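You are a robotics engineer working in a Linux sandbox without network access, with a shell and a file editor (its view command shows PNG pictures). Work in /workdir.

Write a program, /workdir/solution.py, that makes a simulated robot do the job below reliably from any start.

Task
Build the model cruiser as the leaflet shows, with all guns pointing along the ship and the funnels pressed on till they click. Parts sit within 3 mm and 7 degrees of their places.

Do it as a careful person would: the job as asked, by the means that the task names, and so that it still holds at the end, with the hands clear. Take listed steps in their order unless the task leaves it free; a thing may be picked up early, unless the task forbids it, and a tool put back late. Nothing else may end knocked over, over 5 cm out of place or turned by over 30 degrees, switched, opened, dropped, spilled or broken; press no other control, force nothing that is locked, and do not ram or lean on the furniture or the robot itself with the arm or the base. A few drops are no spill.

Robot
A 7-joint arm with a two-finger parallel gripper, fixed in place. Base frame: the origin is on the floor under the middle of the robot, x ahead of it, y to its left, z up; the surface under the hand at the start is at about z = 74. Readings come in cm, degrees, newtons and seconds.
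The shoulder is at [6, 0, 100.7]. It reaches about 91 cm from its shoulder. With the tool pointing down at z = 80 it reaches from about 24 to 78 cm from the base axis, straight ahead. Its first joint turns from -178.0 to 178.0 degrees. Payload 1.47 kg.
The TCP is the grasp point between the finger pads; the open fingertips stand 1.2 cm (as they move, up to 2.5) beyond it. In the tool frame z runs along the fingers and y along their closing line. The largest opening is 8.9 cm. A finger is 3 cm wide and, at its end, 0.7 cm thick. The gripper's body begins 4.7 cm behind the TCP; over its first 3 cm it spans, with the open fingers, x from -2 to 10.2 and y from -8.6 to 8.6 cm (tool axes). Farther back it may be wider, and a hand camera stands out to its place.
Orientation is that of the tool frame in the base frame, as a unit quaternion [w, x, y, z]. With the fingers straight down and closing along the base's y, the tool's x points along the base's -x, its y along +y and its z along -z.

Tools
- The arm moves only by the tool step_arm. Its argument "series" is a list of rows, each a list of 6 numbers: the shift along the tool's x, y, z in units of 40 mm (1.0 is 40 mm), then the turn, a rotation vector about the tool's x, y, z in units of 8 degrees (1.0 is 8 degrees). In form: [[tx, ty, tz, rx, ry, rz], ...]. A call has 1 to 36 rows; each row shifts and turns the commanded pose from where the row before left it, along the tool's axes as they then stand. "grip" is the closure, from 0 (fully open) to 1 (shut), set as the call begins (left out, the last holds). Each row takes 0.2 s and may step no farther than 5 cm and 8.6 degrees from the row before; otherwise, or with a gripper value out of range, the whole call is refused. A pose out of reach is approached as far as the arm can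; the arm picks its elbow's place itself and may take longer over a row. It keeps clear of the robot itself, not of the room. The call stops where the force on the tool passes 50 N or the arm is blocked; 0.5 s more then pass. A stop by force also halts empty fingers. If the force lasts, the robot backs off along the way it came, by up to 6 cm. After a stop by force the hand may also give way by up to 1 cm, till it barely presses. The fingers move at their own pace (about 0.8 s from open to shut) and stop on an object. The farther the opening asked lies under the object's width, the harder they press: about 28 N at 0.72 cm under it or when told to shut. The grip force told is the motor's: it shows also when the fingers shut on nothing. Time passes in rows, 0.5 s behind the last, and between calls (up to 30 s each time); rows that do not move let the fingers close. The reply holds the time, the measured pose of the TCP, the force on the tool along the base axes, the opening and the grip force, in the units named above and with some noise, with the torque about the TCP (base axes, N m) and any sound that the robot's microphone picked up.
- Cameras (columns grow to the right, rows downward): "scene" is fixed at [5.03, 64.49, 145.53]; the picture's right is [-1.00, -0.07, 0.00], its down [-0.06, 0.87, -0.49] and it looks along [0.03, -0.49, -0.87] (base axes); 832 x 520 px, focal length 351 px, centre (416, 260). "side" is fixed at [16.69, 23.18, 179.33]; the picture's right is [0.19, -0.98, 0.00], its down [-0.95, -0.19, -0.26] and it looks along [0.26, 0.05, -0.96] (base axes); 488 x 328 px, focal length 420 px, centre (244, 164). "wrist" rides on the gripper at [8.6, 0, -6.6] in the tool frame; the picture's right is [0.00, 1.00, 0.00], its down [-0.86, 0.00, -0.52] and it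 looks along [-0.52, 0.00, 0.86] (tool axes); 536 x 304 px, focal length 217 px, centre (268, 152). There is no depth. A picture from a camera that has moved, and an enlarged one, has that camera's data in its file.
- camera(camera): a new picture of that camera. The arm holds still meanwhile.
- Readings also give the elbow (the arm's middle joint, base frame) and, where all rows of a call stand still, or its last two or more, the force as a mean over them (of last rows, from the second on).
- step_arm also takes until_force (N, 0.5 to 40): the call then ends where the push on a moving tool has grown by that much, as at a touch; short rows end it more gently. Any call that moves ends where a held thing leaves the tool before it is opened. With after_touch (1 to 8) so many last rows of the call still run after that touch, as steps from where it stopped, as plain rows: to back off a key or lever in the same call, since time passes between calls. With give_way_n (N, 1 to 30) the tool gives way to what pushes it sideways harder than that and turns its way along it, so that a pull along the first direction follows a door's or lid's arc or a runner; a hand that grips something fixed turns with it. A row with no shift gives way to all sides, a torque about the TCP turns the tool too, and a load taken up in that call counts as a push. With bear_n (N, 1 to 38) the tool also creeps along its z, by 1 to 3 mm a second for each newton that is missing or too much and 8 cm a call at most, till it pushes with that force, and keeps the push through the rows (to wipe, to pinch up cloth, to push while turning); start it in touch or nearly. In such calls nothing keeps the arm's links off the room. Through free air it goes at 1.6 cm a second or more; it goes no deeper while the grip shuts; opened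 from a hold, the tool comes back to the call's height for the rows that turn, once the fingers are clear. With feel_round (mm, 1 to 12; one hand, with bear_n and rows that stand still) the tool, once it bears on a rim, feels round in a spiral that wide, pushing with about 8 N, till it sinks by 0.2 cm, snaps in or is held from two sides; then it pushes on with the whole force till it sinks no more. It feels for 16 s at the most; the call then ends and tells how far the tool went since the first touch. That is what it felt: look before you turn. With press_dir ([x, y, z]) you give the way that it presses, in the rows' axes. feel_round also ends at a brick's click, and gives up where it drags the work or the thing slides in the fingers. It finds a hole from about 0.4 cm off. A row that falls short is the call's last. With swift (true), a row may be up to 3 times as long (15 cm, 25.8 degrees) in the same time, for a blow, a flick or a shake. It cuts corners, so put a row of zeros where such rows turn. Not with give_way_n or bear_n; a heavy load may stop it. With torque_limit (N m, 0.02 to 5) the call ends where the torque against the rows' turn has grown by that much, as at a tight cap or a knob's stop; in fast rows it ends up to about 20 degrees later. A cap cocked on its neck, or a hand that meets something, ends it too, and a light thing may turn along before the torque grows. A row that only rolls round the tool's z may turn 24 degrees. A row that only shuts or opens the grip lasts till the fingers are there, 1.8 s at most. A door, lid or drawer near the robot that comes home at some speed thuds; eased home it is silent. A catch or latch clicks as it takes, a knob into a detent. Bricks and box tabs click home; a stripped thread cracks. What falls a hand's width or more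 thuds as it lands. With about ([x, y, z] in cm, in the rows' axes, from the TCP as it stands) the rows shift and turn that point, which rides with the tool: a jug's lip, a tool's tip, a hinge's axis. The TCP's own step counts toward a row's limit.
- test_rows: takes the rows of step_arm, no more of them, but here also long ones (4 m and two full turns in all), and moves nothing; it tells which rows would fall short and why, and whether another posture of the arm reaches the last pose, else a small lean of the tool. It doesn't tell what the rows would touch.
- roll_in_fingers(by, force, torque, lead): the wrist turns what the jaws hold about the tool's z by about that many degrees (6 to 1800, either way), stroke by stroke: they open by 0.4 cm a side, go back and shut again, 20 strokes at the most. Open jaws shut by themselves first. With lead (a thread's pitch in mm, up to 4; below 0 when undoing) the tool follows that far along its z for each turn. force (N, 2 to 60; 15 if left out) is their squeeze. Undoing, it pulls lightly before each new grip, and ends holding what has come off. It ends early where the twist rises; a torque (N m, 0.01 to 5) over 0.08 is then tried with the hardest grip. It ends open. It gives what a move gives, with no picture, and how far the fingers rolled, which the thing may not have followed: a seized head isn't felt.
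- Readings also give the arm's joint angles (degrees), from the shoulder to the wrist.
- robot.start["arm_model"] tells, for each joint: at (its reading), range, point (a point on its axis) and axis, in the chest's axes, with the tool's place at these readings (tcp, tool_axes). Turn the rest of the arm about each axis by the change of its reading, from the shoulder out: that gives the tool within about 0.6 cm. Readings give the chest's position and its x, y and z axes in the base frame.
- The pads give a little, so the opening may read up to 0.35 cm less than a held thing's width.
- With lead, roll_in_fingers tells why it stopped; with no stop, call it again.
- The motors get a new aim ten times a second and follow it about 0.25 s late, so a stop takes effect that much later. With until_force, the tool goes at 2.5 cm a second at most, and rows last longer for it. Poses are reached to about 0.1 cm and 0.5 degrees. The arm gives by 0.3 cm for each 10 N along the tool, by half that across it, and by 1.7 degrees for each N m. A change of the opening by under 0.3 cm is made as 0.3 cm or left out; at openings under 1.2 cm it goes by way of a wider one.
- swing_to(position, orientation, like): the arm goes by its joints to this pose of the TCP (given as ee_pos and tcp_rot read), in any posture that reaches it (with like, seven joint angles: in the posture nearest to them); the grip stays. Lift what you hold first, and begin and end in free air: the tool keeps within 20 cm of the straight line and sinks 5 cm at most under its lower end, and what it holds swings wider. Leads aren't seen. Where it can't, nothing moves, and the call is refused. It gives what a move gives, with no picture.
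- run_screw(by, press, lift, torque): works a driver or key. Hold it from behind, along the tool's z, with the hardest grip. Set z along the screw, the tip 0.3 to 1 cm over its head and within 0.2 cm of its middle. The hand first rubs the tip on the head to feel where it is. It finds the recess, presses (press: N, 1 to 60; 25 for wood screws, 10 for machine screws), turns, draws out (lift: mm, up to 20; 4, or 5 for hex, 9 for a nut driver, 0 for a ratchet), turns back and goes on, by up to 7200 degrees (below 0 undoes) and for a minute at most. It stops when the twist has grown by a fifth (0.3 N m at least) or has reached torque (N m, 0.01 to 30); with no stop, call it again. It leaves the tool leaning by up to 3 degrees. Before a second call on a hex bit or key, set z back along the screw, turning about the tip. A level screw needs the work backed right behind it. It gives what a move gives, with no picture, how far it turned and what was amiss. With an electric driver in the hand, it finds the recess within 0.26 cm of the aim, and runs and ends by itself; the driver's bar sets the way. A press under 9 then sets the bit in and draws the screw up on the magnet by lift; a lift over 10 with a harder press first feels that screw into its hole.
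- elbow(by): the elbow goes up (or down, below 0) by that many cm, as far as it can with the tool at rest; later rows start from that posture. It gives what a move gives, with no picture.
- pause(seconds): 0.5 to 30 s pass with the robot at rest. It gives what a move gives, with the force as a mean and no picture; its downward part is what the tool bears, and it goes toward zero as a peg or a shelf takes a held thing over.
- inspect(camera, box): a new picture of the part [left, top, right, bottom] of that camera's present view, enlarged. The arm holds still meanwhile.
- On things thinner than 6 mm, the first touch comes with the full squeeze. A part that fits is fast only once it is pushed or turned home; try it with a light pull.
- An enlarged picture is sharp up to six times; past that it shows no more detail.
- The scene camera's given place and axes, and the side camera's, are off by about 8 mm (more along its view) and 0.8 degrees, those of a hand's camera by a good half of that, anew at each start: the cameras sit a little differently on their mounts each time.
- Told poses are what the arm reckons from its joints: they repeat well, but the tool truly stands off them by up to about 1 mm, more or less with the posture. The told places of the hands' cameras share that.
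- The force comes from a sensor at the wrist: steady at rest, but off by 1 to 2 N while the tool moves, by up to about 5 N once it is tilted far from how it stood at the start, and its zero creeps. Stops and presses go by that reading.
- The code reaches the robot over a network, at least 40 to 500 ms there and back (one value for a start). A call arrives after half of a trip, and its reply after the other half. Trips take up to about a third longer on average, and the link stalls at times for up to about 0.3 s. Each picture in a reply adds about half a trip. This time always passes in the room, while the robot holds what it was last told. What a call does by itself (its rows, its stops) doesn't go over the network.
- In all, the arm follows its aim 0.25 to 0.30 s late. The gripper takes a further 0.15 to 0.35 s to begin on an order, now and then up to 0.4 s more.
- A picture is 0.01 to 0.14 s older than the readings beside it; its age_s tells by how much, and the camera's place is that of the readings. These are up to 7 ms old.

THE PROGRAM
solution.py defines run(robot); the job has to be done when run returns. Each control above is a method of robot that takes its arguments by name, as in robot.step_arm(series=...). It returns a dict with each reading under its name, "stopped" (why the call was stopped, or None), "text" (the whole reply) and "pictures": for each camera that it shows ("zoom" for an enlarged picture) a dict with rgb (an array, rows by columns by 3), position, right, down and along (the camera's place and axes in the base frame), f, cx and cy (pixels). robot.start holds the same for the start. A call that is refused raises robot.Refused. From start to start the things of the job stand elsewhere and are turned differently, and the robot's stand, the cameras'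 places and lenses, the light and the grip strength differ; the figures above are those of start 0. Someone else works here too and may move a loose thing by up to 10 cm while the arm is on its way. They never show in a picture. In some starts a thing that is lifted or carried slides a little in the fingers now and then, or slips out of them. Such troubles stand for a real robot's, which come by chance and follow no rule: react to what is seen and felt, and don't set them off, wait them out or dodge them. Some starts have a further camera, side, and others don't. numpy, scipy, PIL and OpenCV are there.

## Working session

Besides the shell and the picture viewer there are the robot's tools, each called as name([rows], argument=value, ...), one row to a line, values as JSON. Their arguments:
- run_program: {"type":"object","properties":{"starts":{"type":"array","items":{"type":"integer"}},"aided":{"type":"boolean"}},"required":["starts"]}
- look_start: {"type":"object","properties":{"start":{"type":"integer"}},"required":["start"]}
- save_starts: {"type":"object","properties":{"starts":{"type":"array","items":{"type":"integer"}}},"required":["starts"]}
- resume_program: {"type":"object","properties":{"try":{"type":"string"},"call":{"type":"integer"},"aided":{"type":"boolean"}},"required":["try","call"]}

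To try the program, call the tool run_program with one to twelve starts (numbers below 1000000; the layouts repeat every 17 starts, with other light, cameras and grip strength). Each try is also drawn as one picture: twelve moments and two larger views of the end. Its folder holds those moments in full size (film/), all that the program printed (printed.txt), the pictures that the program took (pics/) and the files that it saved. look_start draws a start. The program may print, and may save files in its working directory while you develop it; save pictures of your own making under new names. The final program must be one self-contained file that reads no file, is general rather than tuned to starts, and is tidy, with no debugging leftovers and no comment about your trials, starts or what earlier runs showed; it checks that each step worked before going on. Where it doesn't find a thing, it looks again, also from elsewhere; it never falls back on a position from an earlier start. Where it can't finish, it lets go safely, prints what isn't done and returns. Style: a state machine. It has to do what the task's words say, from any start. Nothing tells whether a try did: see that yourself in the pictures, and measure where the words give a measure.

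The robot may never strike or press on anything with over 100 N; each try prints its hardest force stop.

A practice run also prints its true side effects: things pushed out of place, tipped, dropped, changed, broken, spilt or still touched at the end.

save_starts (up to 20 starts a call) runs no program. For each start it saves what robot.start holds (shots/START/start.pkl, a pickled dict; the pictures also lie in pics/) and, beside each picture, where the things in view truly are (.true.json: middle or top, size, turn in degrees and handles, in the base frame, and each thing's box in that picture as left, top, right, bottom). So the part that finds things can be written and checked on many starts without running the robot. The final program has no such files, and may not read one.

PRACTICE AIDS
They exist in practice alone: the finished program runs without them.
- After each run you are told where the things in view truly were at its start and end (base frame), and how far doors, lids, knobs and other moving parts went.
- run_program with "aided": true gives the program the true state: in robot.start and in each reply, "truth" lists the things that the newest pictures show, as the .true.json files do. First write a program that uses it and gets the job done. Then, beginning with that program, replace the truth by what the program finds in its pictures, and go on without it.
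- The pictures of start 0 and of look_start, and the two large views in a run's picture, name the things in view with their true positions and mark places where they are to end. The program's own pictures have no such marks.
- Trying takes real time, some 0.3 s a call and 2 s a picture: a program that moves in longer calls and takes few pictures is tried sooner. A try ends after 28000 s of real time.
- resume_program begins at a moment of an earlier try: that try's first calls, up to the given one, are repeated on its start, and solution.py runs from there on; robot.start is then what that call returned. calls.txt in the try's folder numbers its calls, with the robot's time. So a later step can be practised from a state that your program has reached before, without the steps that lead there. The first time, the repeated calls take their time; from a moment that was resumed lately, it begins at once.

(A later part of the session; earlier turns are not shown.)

View /workdir/v/m.png

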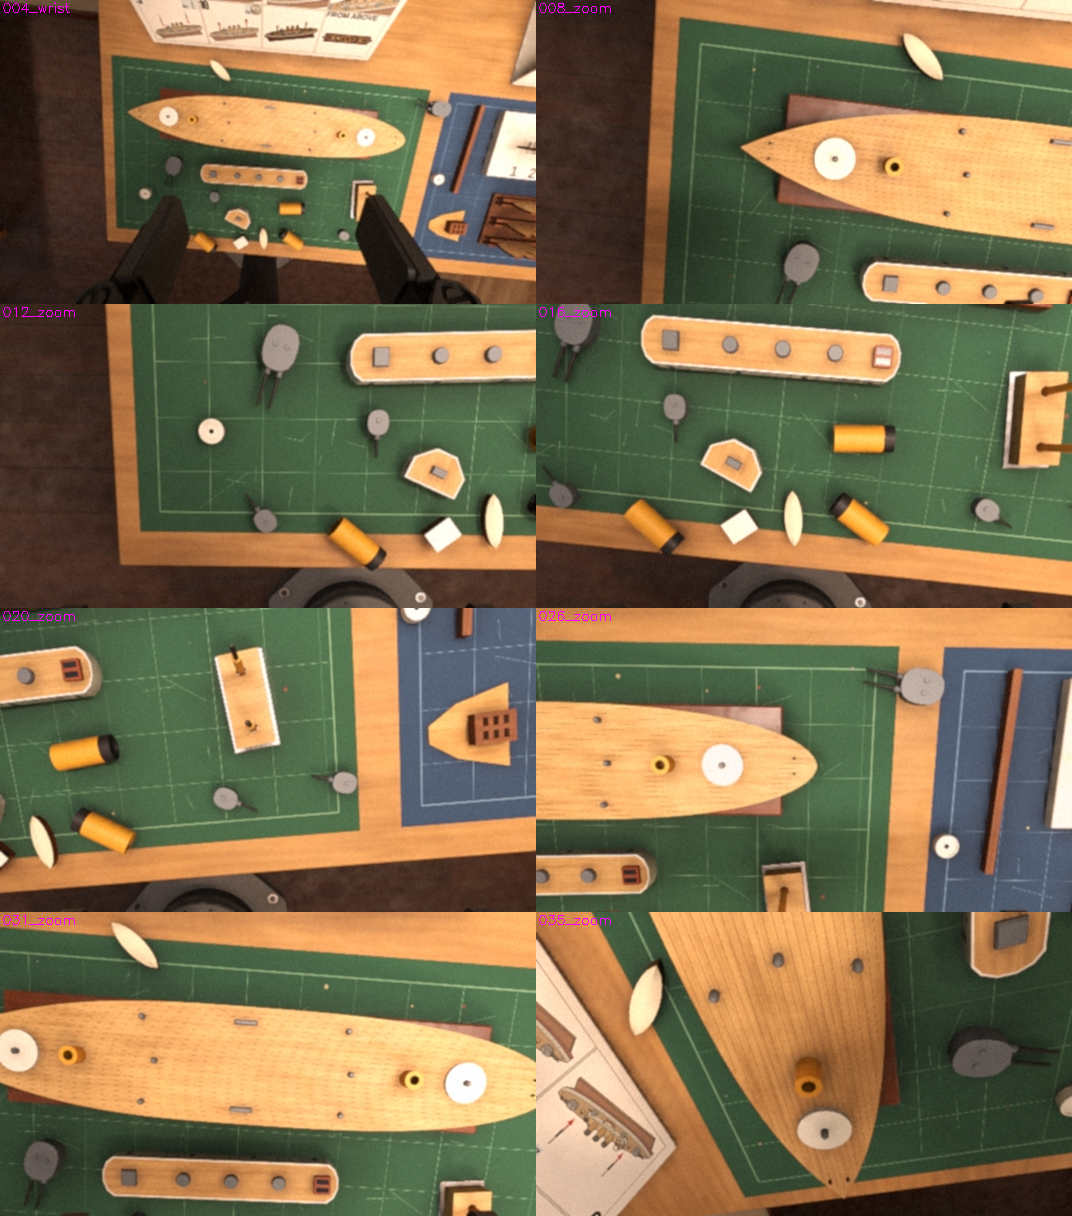

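```bash
cd /workdir; wc -l dev/*.py; ls runs | tail -20
```

```text
   117 dev/arm.py
   162 dev/bench.py
    52 dev/debug.py
     9 dev/dv.py
    43 dev/e1.py
    20 dev/e2.py
    16 dev/e3.py
    32 dev/e4.py
     9 dev/e5.py
     5 dev/ed.py
   202 dev/geom.py
    11 dev/head.py
   651 dev/job.py
    97 dev/kin.py
    49 dev/measure_parts.py
   170 dev/models.py
    11 dev/mont.py
    36 dev/off.py
    18 dev/offsurvey.py
   182 dev/plan.py
    19 dev/remeasure.py
    16 dev/replay.py
   180 dev/survey.py
   227 dev/vis.py
    47 dev/xlib.py
  2381 total
018_start13
018_start22
018_start6
019_start0
019_start26
020_start26
020_start3
021_start1
021_start26
022_start26
023_start26
024_start26
025_start1
025_start27
025_start28
025_start29
025_start30
025_start31
025_start32
025_start33
```

```bash
cd /workdir/dev; cat head.py debug.py geom.py models.py
```

```text
import collections
import enum
import functools
import itertools
import math

import cv2
import numpy as np
from scipy import fft, ndimage, optimize, spatial
from scipy.spatial.transform import Rotation

import pickle, time, re  #DEV
np.set_printoptions(precision=2, suppress=True, linewidth=200)  #DEV
LOG = open('log.txt', 'w')  #DEV
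def log(*a):  #DEV
    print('%6.1f' % time.process_time(), *[round(x, 3) if isinstance(x, float) else x for x in a], file=LOG, flush=True)  #DEV
def sound(t):  #DEV
    return ' | '.join(l for l in t.split('\n') if re.search('sound|hear|click|thud|short|felt|sank', l))  #DEV
def show(p):  #DEV
    a, b = Posture(p.pick), Posture(p.goal @ inv(p.in_hand))  #DEV
    return '%s cost %.1f w %.1f/%.1f lean %.0f %.0f str %.1f %.1f tw %.0f %.0f tilt %.1f pad %s at %s' % (p.thing.kind.name, p.cost, p.width, p.opening, a.lean[0], b.lean[0], a.stretch[0], b.stretch[0], a.joints[0, 6], b.joints[0, 6], angle(p.goal[:3, 2], UP), p.in_hand[:3, 3].round(1), p.thing.middle)  #DEV
KEPT = [0]  #DEV
def keep(name, view, things, others):  #DEV
    im = (255 * (view.image[:, :, ::-1].clip(0, 255) / 255.) ** .7).astype('u1')  #DEV
    for k, t in enumerate(things):  #DEV
        s = view.sighting(t.shape, t.place, [o for o in list(things) + list(others) if o is not t])  #DEV
        for u, v in s.samples()[1]: cv2.circle(im, (int(round(u * 8)), int(round(v * 8))), 5, (255, 255, 0) if k else (255, 0, 255), -1, cv2.LINE_AA, 3)  #DEV
    KEPT[0] += 1; cv2.imwrite('k%03d_%s.jpg' % (KEPT[0], name), im); log('   kept', KEPT[0])  #DEV
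DUMPS = [0]  #DEV
def dump(name, b, views):  #DEV
    DUMPS[0] += 1; log('   dump', DUMPS[0])  #DEV
    pickle.dump(dict(plain(b), pose=b.arm.pose, load=b.load and dict(b.load.__dict__, thing=None, kind=b.load.kind.name), seat=b.seat.name if b.seat else None,  #DEV
        views=[(v.tool, v.f, v.centre, v.opening, cv2.imencode('.png', v.raw)[1]) for v in views]), open('d%03d_%s.pkl' % (DUMPS[0], name), 'wb'))  #DEV
RESUME = None  #DEV
class Counting:  #DEV
    def __init__(self, robot):  #DEV
        self.real, self.calls, self.Refused, self.start = robot, 0, robot.Refused, robot.start  #DEV
        if RESUME: self.start = dict(robot.pause(seconds=0.5), pictures={'wrist': dict(rgb=np.zeros((304, 536, 3)), f=216.8, cx=268., cy=152.)})  #DEV
    def __getattr__(self, name):  #DEV
        def call(**k):  #DEV
            self.calls += 1  #DEV
            return getattr(self.real, name)(**k)  #DEV
        return call  #DEV
def plain(b):  #DEV
    T = [(t.kind.name, t.place, t.seat.name if t.seat else None, [s.__dict__ for s in t.shape.solids] if t.kind.name == 'obstacle' else None) for t in b.bench.things]  #DEV
    return dict(things=T, white=b.bench.white, mount=b.arm.mount, spots=b.spots, tries=b.tries, given_up=b.given_up, clicked=b.clicked)  #DEV
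def things_of(d):  #DEV
    out = []  #DEV
    for name, place, seat, solids in d['things']:  #DEV
        if solids:  #DEV
            S = [Solid.__new__(Solid) for _ in solids]  #DEV
            for s, x in zip(S, solids): s.__dict__.update(x)  #DEV
            out.append(obstacle(place, *S))  #DEV
        else:  #DEV
            out.append(Thing(next(k for k in KINDS + (HULL,) if k.name == name), place)); out[-1].seat = next((s for s in SEATS if s.name == seat), None)  #DEV
    return out  #DEV
def checkpoint(b):  #DEV
    pickle.dump(plain(b), open('c%04d.pkl' % b.robot.calls, 'wb'))  #DEV
def restore(b):  #DEV
    d = pickle.loads(RESUME)  #DEV
    b.bench, b.arm.mount, b.spots, b.tries, b.given_up = Bench(things_of(d), d['white']), d['mount'], d['spots'], d['tries'], d['given_up']  #DEV
    b.clicked, b.changed = d.get('clicked') or {t.seat.name for t in b.bench.of_kind(FUNNEL) if t.seat}, True  #DEV
    return State.CHOOSE  #DEV
# ---------------------------------------------------------------- geometry

DEG = math.pi / 180
UP = np.array([0.0, 0.0, 1.0])


def unit(v):
    v = np.asarray(v, float)
    return v / (np.linalg.norm(v, axis=-1, keepdims=True) + 1e-12)


def turn(axis, degrees):
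    return Rotation.from_rotvec(unit(axis) * degrees * DEG).as_matrix()


def pose(position=(0, 0, 0), rotation=None):
    T = np.eye(4)
    T[:3, 3] = position
    if rotation is not None:
        T[:3, :3] = rotation
    return T


def flat(x, y, z, yaw=0.0):
    return pose((x, y, z), turn(UP, yaw))


def inv(T):
    return pose(-T[:3, :3].T @ T[:3, 3], T[:3, :3].T)


def apply(T, points):
    return np.asarray(points, float) @ T[:3, :3].T + T[:3, 3]


def shifted(T, by):
    return pose(T[:3, 3] + by, T[:3, :3])


def nudge(six):
    """The pose for a shift (cm) and a rotation vector (degrees)."""
    return pose(six[:3], Rotation.from_rotvec(np.asarray(six[3:]) * DEG).as_matrix())


def moved(T, pivot, six):
    """A pose turned about a point and then shifted, both in the outer frame's axes."""
    return shifted(nudge(six) @ shifted(T, -pivot), pivot)


def six_of(T):
    return np.r_[T[:3, 3], Rotation.from_matrix(T[:3, :3]).as_rotvec() / DEG]


def heading(v):
    return math.atan2(v[1], v[0]) / DEG


def angle(a, b):
    return math.acos(float(np.clip(unit(a) @ unit(b), -1, 1))) / DEG


def wrap(degrees):
    return (degrees + 180.0) % 360.0 - 180.0


def circle(r, n=24):
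    a = np.arange(n) * 2 * math.pi / n
    return np.c_[r * np.cos(a), r * np.sin(a)]


def rectangle(a, b):
    return np.array([(a, -b), (a, b), (-a, b), (-a, -b)], float)


def mirrored(half):
    """A closed outline from its half with y >= 0, given from +x to -x."""
    return np.array(list(half) + [(x, -y) for x, y in half[::-1] if y > 0], float)


class Solid:
    """A convex body made of outlines stacked along z, with its edges and face planes."""

    def __init__(self, layers, place=None, paint=None, seen=True):
        rings = np.array([np.c_[xy, np.full(len(xy), z)] for xy, z in layers])
        after = np.roll(rings, -1, axis=1)
        side = unit(np.cross(after[1:] - rings[:-1], rings[1:] - after[:-1]))
        cap = np.broadcast_to(UP, (1,) + side.shape[1:])
        level = np.concatenate([-cap, side, cap])
        edges = [np.stack([rings, after, level[:-1], level[1:]], 2),
                 np.stack([rings[:-1], rings[1:], side, np.roll(side, 1, axis=1)], 2)]
        edges = np.concatenate([e.reshape(-1, 4, 3) for e in edges])
        normals = np.concatenate([side.reshape(-1, 3), [-UP, UP]])
        place = np.eye(4) if place is None else place
        self.edges = edges @ place[:3, :3].T
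        self.edges[:, :2] += place[:3, 3]
        self.corners = apply(place, rings.reshape(-1, 3))
        self.normals = normals @ place[:3, :3].T
        self.offsets = (self.corners @ self.normals.T).max(0)
        self.low, self.high = self.corners.min(0), self.corners.max(0)
        self.paint, self.seen = paint, seen

    def gap(self, points):
        """A lower bound of the distance to each point, below 0 inside."""
        return (points @ self.normals.T - self.offsets).max(1)

    def hides(self, eye, points):
        ray = eye - points
        near, far = (self.low - 0.01 - points) / (ray + 1e-9), (self.high + 0.01 - points) / (ray + 1e-9)
        maybe = np.minimum(near, far).max(1).clip(0) < np.maximum(near, far).min(1).clip(None, 1)
        if maybe.any():
            rate = ray[maybe] @ self.normals.T + 1e-9
            t = (self.offsets - 0.012 - points[maybe] @ self.normals.T) / rate
            maybe[maybe] = np.where(rate < 0, t, 0).max(1).clip(0) < np.where(rate > 0, t, 1).min(1).clip(None, 1)
        return maybe


def prism(outline, low, high, place=None, paint=None, seen=True):
    return Solid([(outline, low), (outline, high)], place, paint, seen)


def lathe(profile, place=None, paint=None, n=24, seen=True):
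    return Solid([(circle(r, n), z) for r, z in profile], place, paint, seen)


def box(low, high, paint=None, seen=False):
    (x0, y0, z0), (x1, y1, z1) = np.minimum(low, high), np.maximum(low, high)
    return prism(np.array([(x1, y0), (x1, y1), (x0, y1), (x0, y0)]), z0, z1, None, paint, seen)


def mark(outline, z, place=None, facing=1):
    """The edges of a figure that is drawn on a face."""
    ring = np.c_[outline, np.full(len(outline), z)]
    normal = np.broadcast_to(facing * UP, ring.shape)
    edges = np.stack([ring, np.roll(ring, -1, axis=0), normal, normal], 1)
    if place is not None:
        edges = edges @ place[:3, :3].T
        edges[:, :2] += place[:3, 3]
    return edges


class Shape:
    """Solids and marks, with points along the edges that a camera can see."""

    def __init__(self, solids, marks=(), spacing=0.12):
        self.solids = solids
        self.corners = np.concatenate([s.corners for s in solids])
        self.low, self.high = self.corners.min(0), self.corners.max(0)
        self.middle = (self.low + self.high) / 2
        self.radius = np.linalg.norm(self.corners - self.middle, axis=1).max()
        edges = np.concatenate([s.edges for s in solids if s.seen] + list(marks) + [np.zeros((0, 4, 3))])
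        run = edges[:, 1] - edges[:, 0]
        counts = np.ceil(np.linalg.norm(run, axis=1) / spacing).astype(int)
        index = np.repeat(np.arange(len(edges)), counts)
        share = (np.arange(len(index)) - (np.cumsum(counts) - counts)[index] + 0.5) / counts[index]
        self.points = edges[index, 0] + run[index] * share[:, None]
        self.tangents = unit(run[index])
        self.lengths = np.linalg.norm(run[index], axis=1) / counts[index]
        self.faces = edges[index, 2:]
        bend = (self.faces[:, 0] * self.faces[:, 1]).sum(1)
        self.sharp = (bend < 0.6) | (bend > 0.999999)
        self.outward = unit(self.faces.sum(1)) * (bend <= 0.999999)[:, None]

    def cloud(self):
        """Points along all edges, for keeping clear of the shape."""
        edges = np.concatenate([s.edges for s in self.solids])
        counts = 2 + (np.linalg.norm(edges[:, 1] - edges[:, 0], axis=1) / 0.3).astype(int)
        points = np.concatenate([np.linspace(e[0], e[1], n) for e, n in zip(edges, counts)])
        return points[np.unique((points / 0.25).round(), axis=0, return_index=True)[1]]

    def hides(self, eye, points):
        hidden = np.zeros(len(points), bool)
        if (np.linalg.norm(np.cross(unit(points - eye), self.middle - eye), axis=1) < self.radius).any():
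            for solid in self.solids:
                hidden |= solid.hides(eye, points)
        return hidden

    def visible(self, eye):
        """Indices of the edge points in sight from eye (in the shape's frame)."""
        front = np.einsum('nkj,nj->nk', self.faces, eye - self.points) > 0
        index = np.flatnonzero((front[:, 0] ^ front[:, 1]) | (front.all(1) & self.sharp))
        return index[~self.hides(eye, self.points[index])] if len(self.solids) > 1 else index

    def gap(self, points, within=2.0):
        """The least distance to the points, as far as it is under within."""
        least = within
        points = points[((points > self.low - within) & (points < self.high + within)).all(1)]
        for solid in self.solids if len(points) else ():
            near = points[((points > solid.low - least) & (points < solid.high + least)).all(1)] \
                if least > 0 else points[((points > solid.low) & (points < solid.high)).all(1)]
            if len(near):
                least = min(least, solid.gap(near).min())
        return least


def gap_between(a, place_a, b, place_b, within):
    """The distance between two placed shapes, as far as it is under within."""
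    T = inv(place_a) @ place_b
    least = a.gap(apply(T, b.cloud), within)
    return b.gap(apply(inv(T), a.cloud), least) if least > 0 else least


# ---------------------------------------------------------------- the kit
# A part's frame has its origin in the middle of its foot, z up and x toward the stern.

TABLE = 74.0
DECK = 7.0  # above the table

# Where the pads may close: the closing line's heading, its middle (x, y), the width there,
# the range of z that they may touch, and how much worse it is than the plainest grip.
Grip = collections.namedtuple('Grip', 'heading middle width span cost')

# The paints as logarithms against white: least and most lightness, red over green, blue over green.
PAINTS = {'white': (-0.3, 0.5, 0.0, -0.02), 'grey': (-1.15, -0.3, 0.02, 0.02), 'wood': (-1.0, -0.1, 0.24, -0.37),
          'yellow': (-1.3, -0.3, 0.35, -0.87), 'black': (-3.0, -1.2, 0.08, -0.18)}


class Kind:
    """A sort of thing. folds: in how many turns about z it looks the same; lead: the height of what it goes onto."""

    def __init__(self, name, shape, grips=(), folds=1, lead=0.0):
        self.name, self.shape, self.grips, self.folds, self.lead = name, shape, grips, folds, lead


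def oval(a, b):
    points = circle(1.0, 16).round(9)
    return np.sign(points) * np.abs(points) ** 0.8 * (a, b)


def stud(a, b, low, high, chamfer, place=None):
    return Solid([(rectangle(a, b), 0), (rectangle(a, b), low), (rectangle(a - chamfer, b - chamfer), high)],
                 place, 'grey')


def peg(x, y, z=0.0):
    return lathe([(0.24, 0), (0.24, 0.4), (0.125, 0.6)], pose((x, y, z)), 'grey', 12)


def all_round(width, span):
    return [Grip(a, (0, 0), width, span, 0.0) for a in range(0, 180, 15)]


def turret(name, a, b, height, guns, gun_height, mantlet, muzzle, slants):
    body = oval(a, b)
    solids = [prism(body, 0, height, paint='grey')]
    for y in guns:
        gun = pose((0, y, gun_height), turn((0, 1, 0), -88))
        solids += [lathe([(0.3, a - 0.1), (0.24, mantlet)], gun, n=12),
                   lathe([(0.18, mantlet), (0.125, muzzle)], gun, n=12),
                   lathe([(0.21, 0), (0.21, 0.16)], pose((0.2, y, height)), n=12)]
    grips = [Grip(90, (0, 0), 2 * b, (0, height), 0.0),
             Grip(0, ((a - muzzle) / 2, 0), a + muzzle, (gun_height - 0.3, height), 5.0)]
    for slant, cost in slants:
        width = np.ptp(body @ (math.sin(slant * DEG), math.cos(slant * DEG)))
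        grips += [Grip(90 + side * slant, (0, 0), width, (0, height), cost) for side in (-1, 1)]
    return Kind(name, Shape(solids), grips, 1, 0.6)


def lifeboat():
    quarter = [(2.66, 0), (2.13, 0.4), (1.46, 0.625), (0.71, 0.758)]
    rim = mirrored(quarter + [(0, 0.795)] + [(-x, y) for x, y in quarter[::-1]])
    solids = [prism(rim * (0.98, 0.985), 0, 1.08),
              Solid([(rim * (0.99, 1), 1.08), (rim, 1.19), (rim * (0.76, 0.06), 1.5)], paint='white')]
    grips = [Grip(90, (0, 0), 1.6, (0, 1.2), 0.0), Grip(0, (0, 0), 5.3, (0, 1.2), 3.0)]
    return Kind('lifeboat', Shape(solids), grips, 2, 0.4)


def deckhouse():
    def outline(inset):
        end = [(11.17 - inset, 0.55 - 0.3 * inset), (10.79 - 0.7 * inset, 1.25 - 0.65 * inset),
               (10.19 - 0.45 * inset, 1.94 - inset)]
        return mirrored(end + [(-x, y) for x, y in end[::-1]])

    solids = [prism(outline(0), 0, 2.19, paint='wood'), stud(0.7, 0.8, 0.35, 0.5, 0.1, pose((-8.6, 0, 2.19))),
              prism(rectangle(0.76, 0.9), 0, 0.56, pose((9.65, 0, 2.19)))]
    solids += [lathe([(0.69, 0), (0.69, 0.44), (0.58, 0.6)], pose((x, 0, 2.19)), 'grey') for x in FUNNEL_SEATS]
    grips = [Grip(90, (x, 0), 3.88, (0, 2.19), abs(x)) for x in (0, -4.7, 4.7)]
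    grips += [Grip(0, (x + 2.25, 0), 5.88, (2.25, 2.7), 4.0) for x in FUNNEL_SEATS[:2]]  # across two funnel stubs
    return Kind('deckhouse', Shape(solids, [mark(outline(0.138), 2.19)], 0.2), grips, 1, 0.6)


def bridge():
    def outline(inset):
        return mirrored([(1.6 - inset, 2.6 - inset), (-0.4 + 0.42 * inset, 2.6 - inset),
                         (-1.9 + inset, 1.0 - 0.42 * inset)])

    solids = [prism(outline(0), 0, 1.59, paint='wood'), stud(0.4, 0.7, 0.35, 0.5, 0.1, pose((0, 0, 1.59)))]
    grips = [Grip(0, (-0.15, 0), 3.5, (0, 1.59), 0.0), Grip(90, (0.4, 0), 5.2, (0, 1.59), 0.3)]
    return Kind('bridge', Shape(solids, [mark(outline(0.138), 1.59)]), grips, 1, 0.5)


def wheelhouse():
    solids = [prism(rectangle(1.0, 1.3), 0, 1.6),
              prism(rectangle(1.08, 1.38), 1.6, 1.7, paint='white')]
    grips = [Grip(0, (0, 0), 2.14, (0, 1.7), 0.0), Grip(90, (0, 0), 2.74, (0, 1.7), 0.2)]
    return Kind('wheelhouse', Shape(solids), grips, 2, 0.5)


def funnel():
    solids = [lathe([(1.2, 0), (1.2, 4.4)], paint='yellow', n=32),
              lathe([(1.24, 4.4), (1.24, 5.4)], paint='black', n=32)]
    marks = [mark(circle(0.73), 0, facing=-1), mark(circle(1.04), 5.4)]
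    return Kind('funnel', Shape(solids, marks), all_round(2.4, (1.8, 4.0)), 24, 0.6)


def mast():
    solids = [lathe([(0.24, 0), (0.345, 0.2), (0.345, 8.2)], paint='yellow', n=16),
              lathe([(0.19, 8.2), (0.19, 11.6), (0.07, 12.2)], paint='black', n=16)]
    return Kind('mast', Shape(solids), all_round(0.69, (5.8, 8.2)), 24, 1.6)


def lookout_tub():
    solids = [lathe([(0.77, 0), (1.1, 0.22), (1.1, 1.23)], paint='white')]
    marks = [mark(circle(0.235, 12), 1.0), mark(circle(0.235, 12), 0, facing=-1)]
    return Kind('lookout tub', Shape(solids, marks), all_round(2.15, (0.22, 1.23)), 24, 4.0)


def hull():
    half = [(25.1, 0), (24.9, 0.55), (24.5, 1.02), (24, 1.43), (23, 2.02), (22, 2.47), (21, 2.82), (20, 3.13),
            (18, 3.58), (16, 3.91), (14, 4.15), (12, 4.33), (8, 4.53), (4, 4.61), (0, 4.62), (-4, 4.6),
            (-8, 4.47), (-10, 4.33), (-12, 4.14), (-14, 3.85), (-16, 3.47), (-18, 2.98), (-20, 2.36),
            (-21, 1.99), (-22, 1.58), (-23, 1.13), (-24, 0.62), (-25.1, 0)]
    solids = [prism(mirrored(half), -DECK, 0, paint='wood', seen=False), box((-20.5, -5.2, -DECK), (21, 5.2, 1 - DECK)),
              peg(-7, 0), peg(8.5, 0)]
    marks = [mark(mirrored(half), 0)]
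    for side in (-1, 1):
        solids += [peg(-8, 3.3 * side), peg(8, 3.3 * side), peg(17.6 * side, 0, 0.4),
                   stud(0.9, 0.21, 0.28, 0.4, 0.1, pose((0, 3.4 * side, 0))),
                   lathe([(1.6, 0), (1.6, 0.4)], pose((17.6 * side, 0, 0)), 'white', 32),
                   lathe([(0.7, 0), (0.7, 1.6)], pose((13.1 * side, 0, 0)), 'yellow')]
        marks.append(mark(circle(0.365), 1.6, pose((13.1 * side, 0, 0))))
    return Kind('hull', Shape(solids, marks, 0.25))


def holder():
    solids = [prism(rectangle(2.1, 4.35), 0, 0.3), prism(rectangle(1.8, 4.0), 0.3, 2.5, paint='wood')]
    return Kind('mast holder', Shape(solids, spacing=0.2), folds=2)


FUNNEL_SEATS = (-3.5, 1.0, 5.5)
FUNNEL_LYING = 1.125  # the height of its axis
MAST_HOLES = (pose((0, -2.4, 0.4)), pose((0, 2.4, 0.4)))
SMALL_TURRET = turret('small turret', 1.1, 0.95, 1.45, [0], 0.85, 1.5, 3.2, [(28, 1.5)])
TWIN_TURRET = turret('twin turret', 1.9, 1.5, 1.67, [-0.55, 0.55], 0.96, 2.3, 5.19, [(26, 2.5)])
LIFEBOAT, DECKHOUSE, BRIDGE, WHEELHOUSE = lifeboat(), deckhouse(), bridge(), wheelhouse()
FUNNEL, MAST, TUB, HULL, HOLDER = funnel(), mast(), lookout_tub(), hull(), holder()
KINDS = (SMALL_TURRET, LIFEBOAT, TWIN_TURRET, DECKHOUSE, BRIDGE, WHEELHOUSE, FUNNEL, MAST, TUB, HOLDER)

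# The leaflet's steps: each seat is a kind of part, the seat or hull that it stands on, and where.
Seat = collections.namedtuple('Seat', 'name kind base offset')
SEATS = [
    Seat('fore small turret, port', SMALL_TURRET, 'hull', flat(-8, -3.3, 0)),
    Seat('fore small turret, starboard', SMALL_TURRET, 'hull', flat(-8, 3.3, 0)),
    Seat('aft small turret, port', SMALL_TURRET, 'hull', flat(8, -3.3, 0, 180)),
    Seat('aft small turret, starboard', SMALL_TURRET, 'hull', flat(8, 3.3, 0, 180)),
    Seat('port lifeboat', LIFEBOAT, 'hull', flat(0, -3.4, 0)),
    Seat('starboard lifeboat', LIFEBOAT, 'hull', flat(0, 3.4, 0)),
    Seat('fore twin turret', TWIN_TURRET, 'hull', flat(-17.6, 0, 0.4)),
    Seat('aft twin turret', TWIN_TURRET, 'hull', flat(17.6, 0, 0.4, 180)),
    Seat('deckhouse', DECKHOUSE, 'hull', flat(0, 0, 0)),
    Seat('bridge', BRIDGE, 'deckhouse', flat(-8.6, 0, 2.19)),
    Seat('wheelhouse', WHEELHOUSE, 'bridge', flat(0, 0, 1.59)),
    Seat('fore funnel', FUNNEL, 'deckhouse', flat(FUNNEL_SEATS[0], 0, 2.19)),
    Seat('middle funnel', FUNNEL, 'deckhouse', flat(FUNNEL_SEATS[1], 0, 2.19)),
    Seat('aft funnel', FUNNEL, 'deckhouse', flat(FUNNEL_SEATS[2], 0, 2.19)),
    Seat('fore mast', MAST, 'hull', flat(-13.1, 0, 0)),
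    Seat('aft mast', MAST, 'hull', flat(13.1, 0, 0)),
    Seat('fore lookout tub', TUB, 'fore mast', flat(0, 0, 8.2)),
    Seat('aft lookout tub', TUB, 'aft mast', flat(0, 0, 8.2)),
]
```

```bash
cd /workdir/dev; cat kin.py arm.py
```

```text
# ---------------------------------------------------------------- the arm's build

SHOULDER = np.array([6.0, 0.0, 100.7])
UPPER_ARM, FOREARM = math.hypot(5.25, 29.3), math.hypot(7.75, 34.25)
FOREARM_KINK = math.atan2(7.75, 34.25)
FULL_STRETCH = 64.2
WRIST_OFFSET, HAND_LENGTH = 7.6, 24.68
LINK_RADIUS = 6.0
WIDEST = 8.88
PAD_HALF, PAD_LENGTH = 1.5, 3.9
CAMERA = pose((8.6, 0, -6.6), np.array([[0, -0.8559, -0.5173], [1, 0, 0], [0, -0.5173, 0.8559]]))


def fingertip(opening):
    """How far the fingertips stand beyond the TCP."""
    return math.sqrt(5.5 ** 2 - (opening / 2 - 0.89) ** 2) - 3.0


@functools.lru_cache(None)
def hand_shape(tenths, whole):
    inner, tip = tenths / 20, fingertip(tenths / 10)
    solids = [box((-2.6, -5.4, -4.5), (2.6, 5.4, -8)), box((-5.8, -5.5, -7.5), (4, 5.5, -16)),
              box((7.4, -1.8, -6.0), (10.9, 1.8, -10.2)), box((3.5, -1.8, -9), (10, 1.8, -13)),
              lathe([(4.3, -26), (4.3, -16)], n=8, seen=False)] if whole else []
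    for side in (-1, 1):
        def slab(half, near, far):
            return rectangle(half, (far - near) / 2) + (0, side * (far + near) / 2)

        link = 0.75 * inner + 5.6
        solids += [prism(slab(PAD_HALF, inner, inner + 0.7), tip - PAD_LENGTH, tip, seen=False),
                   prism(slab(0.85, inner + 0.5, inner + 1.25), tip - 4.0, tip - 0.55, seen=False),
                   Solid([(slab(1.5, inner, link), -5.6), (slab(1.5, inner, link), -4.0),
                          (slab(1.5, inner, inner + 2.0), tip - 3.9)], seen=False)]
    return Shape(solids)


def hand(opening, whole=True):
    """The gripper with its camera, or the fingers alone, in the tool's frame."""
    return hand_shape(int(round(10 * min(max(opening, 0), WIDEST))), whole)


class Posture:
    """The arm with its elbow up, for a stack of tool poses; strain is infinite where it cannot do it."""

    def __init__(self, poses):
        poses = np.asarray(poses).reshape(-1, 4, 4)
        along = poses[:, :3, 2]
        self.flange = poses[:, :3, 3] - HAND_LENGTH * along
        forearm = unit((self.flange - SHOULDER) * (1, 1, 0))
        for _ in range(8):
            offset = unit(forearm - (forearm * along).sum(1, keepdims=True) * along)
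            self.wrist = self.flange - WRIST_OFFSET * offset
            reach = self.wrist - SHOULDER
            out = unit(reach * (1, 1, 0))
            self.stretch = np.linalg.norm(reach, axis=1)
            rise = np.arcsin(reach[:, 2] / self.stretch)
            upper, fore = (np.arccos(((a * a - b * b + self.stretch ** 2) / (2 * a * self.stretch)).clip(-1, 1))
                           for a, b in ((UPPER_ARM, FOREARM), (FOREARM, UPPER_ARM)))
            slope = rise - fore - FOREARM_KINK
            forearm = unit(forearm + out * np.cos(slope)[:, None] + UP * np.sin(slope)[:, None])
        self.elbow = SHOULDER + UPPER_ARM * (out * np.cos(rise + upper)[:, None] + UP * np.sin(rise + upper)[:, None])
        hinge, pitch = np.cross(UP, out), unit(np.cross(forearm, along))
        shoulder = math.pi / 2 - rise - upper - math.atan2(5.25, 29.3)
        self.joints = np.stack([
            np.arctan2(out[:, 1], out[:, 0]), shoulder, 0 * rise, math.pi / 2 - slope - shoulder,
            np.arctan2((np.cross(hinge, pitch) * forearm).sum(1), (hinge * pitch).sum(1)),
            np.arccos((forearm * along).sum(1).clip(-1, 1)),
            np.arctan2(-(poses[:, :3, 0] * pitch).sum(1), -(poses[:, :3, 1] * pitch).sum(1))], 1) / DEG
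        fold, roll, bend, twist = np.abs(self.joints[:, 3:]).T
        self.lean = np.arccos((-along[:, 2]).clip(-1, 1)) / DEG
        limits = [(self.stretch, 61.5, FULL_STRETCH), (fold, 155, 172), (roll, 55, 95), (-bend, -40, -18), (twist, 135, 166)]
        self.strain = sum(np.where(value > most, np.inf, 1.5 * ((value - easy) / (most - easy)).clip(0) ** 2)
                          for value, easy, most in limits)


def hand_pose(position, psi, lean=0.0):
    """The tool pointing down, its camera looking toward the heading psi, tipped camera-up by lean."""
    return pose(position, turn(UP, psi) @ np.diag([-1.0, 1, -1]) @ turn((0, 1, 0), lean))


def polar(T):
    """A tool pose as bearing, radius, height, lean (two numbers) and twist, all about the shoulder."""
    out = T[:3, 3] - SHOULDER
    bearing = heading(out)
    R = turn(UP, -bearing) @ T[:3, :3]
    lean = unit(np.cross(-UP, R[:, 2])) * angle(-UP, R[:, 2])
    level = Rotation.from_rotvec(-lean * DEG).as_matrix() @ R
    return np.array([bearing, math.hypot(*out[:2]), T[2, 3], lean[0], lean[1], heading(level[:, 0])])


def from_polar(values):
    bearing, radius, height, lean_x, lean_y, twist = values
    about = turn(UP, bearing)
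    lean = Rotation.from_rotvec(np.array([lean_x, lean_y, 0]) * DEG).as_matrix()
    return pose(SHOULDER * (1, 1, 0) + about @ (radius, 0, height), about @ lean @ turn(UP, twist) @ np.diag([1.0, -1, -1]))


# ---------------------------------------------------------------- moving

class Arm:
    """The robot's controls in terms of tool poses, with its latest readings."""

    def __init__(self, robot):
        self.robot, self.mount, self.clicked = robot, np.eye(4), False
        self.take(robot.start)

    def take(self, reply):
        w, x, y, z = reply['tcp_rot']
        self.pose = pose(reply['ee_pos'], Rotation.from_quat([x, y, z, w]).as_matrix())
        self.opening, self.squeeze = reply['gripper_width'], reply['gripper_force']
        self.force, self.joints = np.array(reply['wrist_force']), np.array(reply['joint angles'])
        self.stopped, self.at_rest = reply.get('stopped'), False
        self.clicked |= any(noise in str(reply.get('heard', '')) for noise in ('snap', 'click'))
        self.text = reply.get('text', '')  #DEV
        log('   .', self.pose[:3, 3], 'w', self.opening, self.squeeze, 'F', self.force, 'j', self.joints.round(), self.stopped or '', sound(self.text))  #DEV
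        return not self.stopped

    def is_at(self, goal):
        off = six_of(inv(self.pose) @ goal)
        return np.linalg.norm(off[:3]) < 0.6 and np.linalg.norm(off[3:]) < 3

    def follow(self, poses, **options):
        """Goes through the poses, one a row; False if the arm was stopped on the way."""
        for first in range(0, len(poses), 36):
            if first and not self.is_at(poses[first - 1]):
                return False
            part = [self.pose] + list(poses[first:first + 36])
            rows = np.array([six_of(inv(a) @ b) for a, b in zip(part, part[1:])]) / (4, 4, 4, 8, 8, 8)
            for half, most in ((rows[:, :3], 1.24), (rows[:, 3:], 1.07)):
                half /= np.maximum(np.linalg.norm(half, axis=1, keepdims=True) / most, 1)
            if not self.take(self.robot.step_arm(series=rows.tolist(), **options)):
                return False
        return True

    def straight(self, *goals, step=2.0, **options):
        poses, at = [], self.pose
        for goal in goals:
            move = six_of(inv(at) @ goal)
            n = 1 + int(max(np.linalg.norm(move[:3]) / step, np.linalg.norm(move[3:]) / 5))
            poses += [at @ nudge(move * (k + 1) / n) for k in range(n)]
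            at = goal
        return self.follow(poses, **options)

    def shift(self, by, step=2.0, **options):
        """A plain shift in whole millimetres of the base's axes, which is as fine as the arm steps."""
        return self.straight(shifted(self.pose, np.round(by, 1)), step=step, **options)

    @staticmethod
    def closure(opening):
        return float(np.clip(1 - opening / WIDEST, 0, 1))

    def set_fingers(self, opening):
        self.take(self.robot.step_arm(series=[[0.0] * 6] * 2, grip=self.closure(opening)))

    def polar(self):
        values = polar(self.pose)
        values[5] = wrap(values[5] + self.joints[6]) - self.joints[6]
        return values

    def out_of_posture(self, by):
        """Whether the elbow has drifted aside by so many degrees, or is about to bend the wrong way."""
        return abs(self.joints[2]) > by or self.joints[3] < 28

    def straighten(self):
        """Brings the elbow back up where it is out of posture; the hand has to be in free air."""
        posture = Posture(self.pose)
        if self.out_of_posture(15) and np.isfinite(posture.strain[0]):
            x, y, z, w = Rotation.from_matrix(self.pose[:3, :3]).as_quat()
            try:
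                self.take(self.robot.swing_to(position=self.pose[:3, 3].tolist(), orientation=[w, x, y, z],
                                              like=posture.joints[0].tolist()))
            except self.robot.Refused:
                pass

    def wait(self, seconds):
        self.take(self.robot.pause(seconds=seconds))
        self.at_rest = True

    def look(self, point=None, width=None):
        """A wrist picture: the whole view, or about width cm of it round a point."""
        if not self.at_rest:
            self.wait(0.5)
        if point is None:
            picture = self.robot.camera(camera='wrist')['pictures']['wrist']
        else:
            whole = self.robot.start['pictures']['wrist']
            size = np.array(whole['rgb'].shape[1::-1], float)
            x, y, z = apply(inv(self.pose @ CAMERA @ self.mount), point)
            half = size / 2 * np.clip(width * whole['f'] / max(z, 1) / size[0], 1 / 6, 1)
            middle = np.clip((whole['cx'], whole['cy']) + whole['f'] * np.array([x, y]) / max(z, 1), half, size - half)
            box = [*(middle - half).tolist(), *(middle + half).tolist()]
            picture = self.robot.inspect(camera='wrist', box=box)['pictures']['zoom']
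        return View(picture, self.pose, self.opening, self.mount)


def joined(a, b):
    """Tool poses a row apart between two polar poses, drawn in where they would lie out of reach."""
    d = b - a
    length = np.linalg.norm([d[0] * DEG * max(a[1], b[1]), d[1], d[2]])
    turning = abs(d[0] + d[5]) + math.hypot(d[3], d[4]) + abs(d[0]) * DEG * math.hypot(*b[3:5])
    if length < 0.02 and turning < 0.1:
        return []
    n = 1 + int(max(length / 3.2, turning / 7.5))
    shares = np.unique(np.r_[0.4, 1:n, n - 0.4, n]) / n
    return [from_polar(values) for values in drawn_in(a + d * shares[:, None])]


def drawn_in(values):
    values = np.array(values, float).reshape(-1, 6)
    for _ in range(3):
        values[:, 1] -= 1.1 * (Posture([from_polar(v) for v in values]).stretch - FULL_STRETCH).clip(0)
    return values
```

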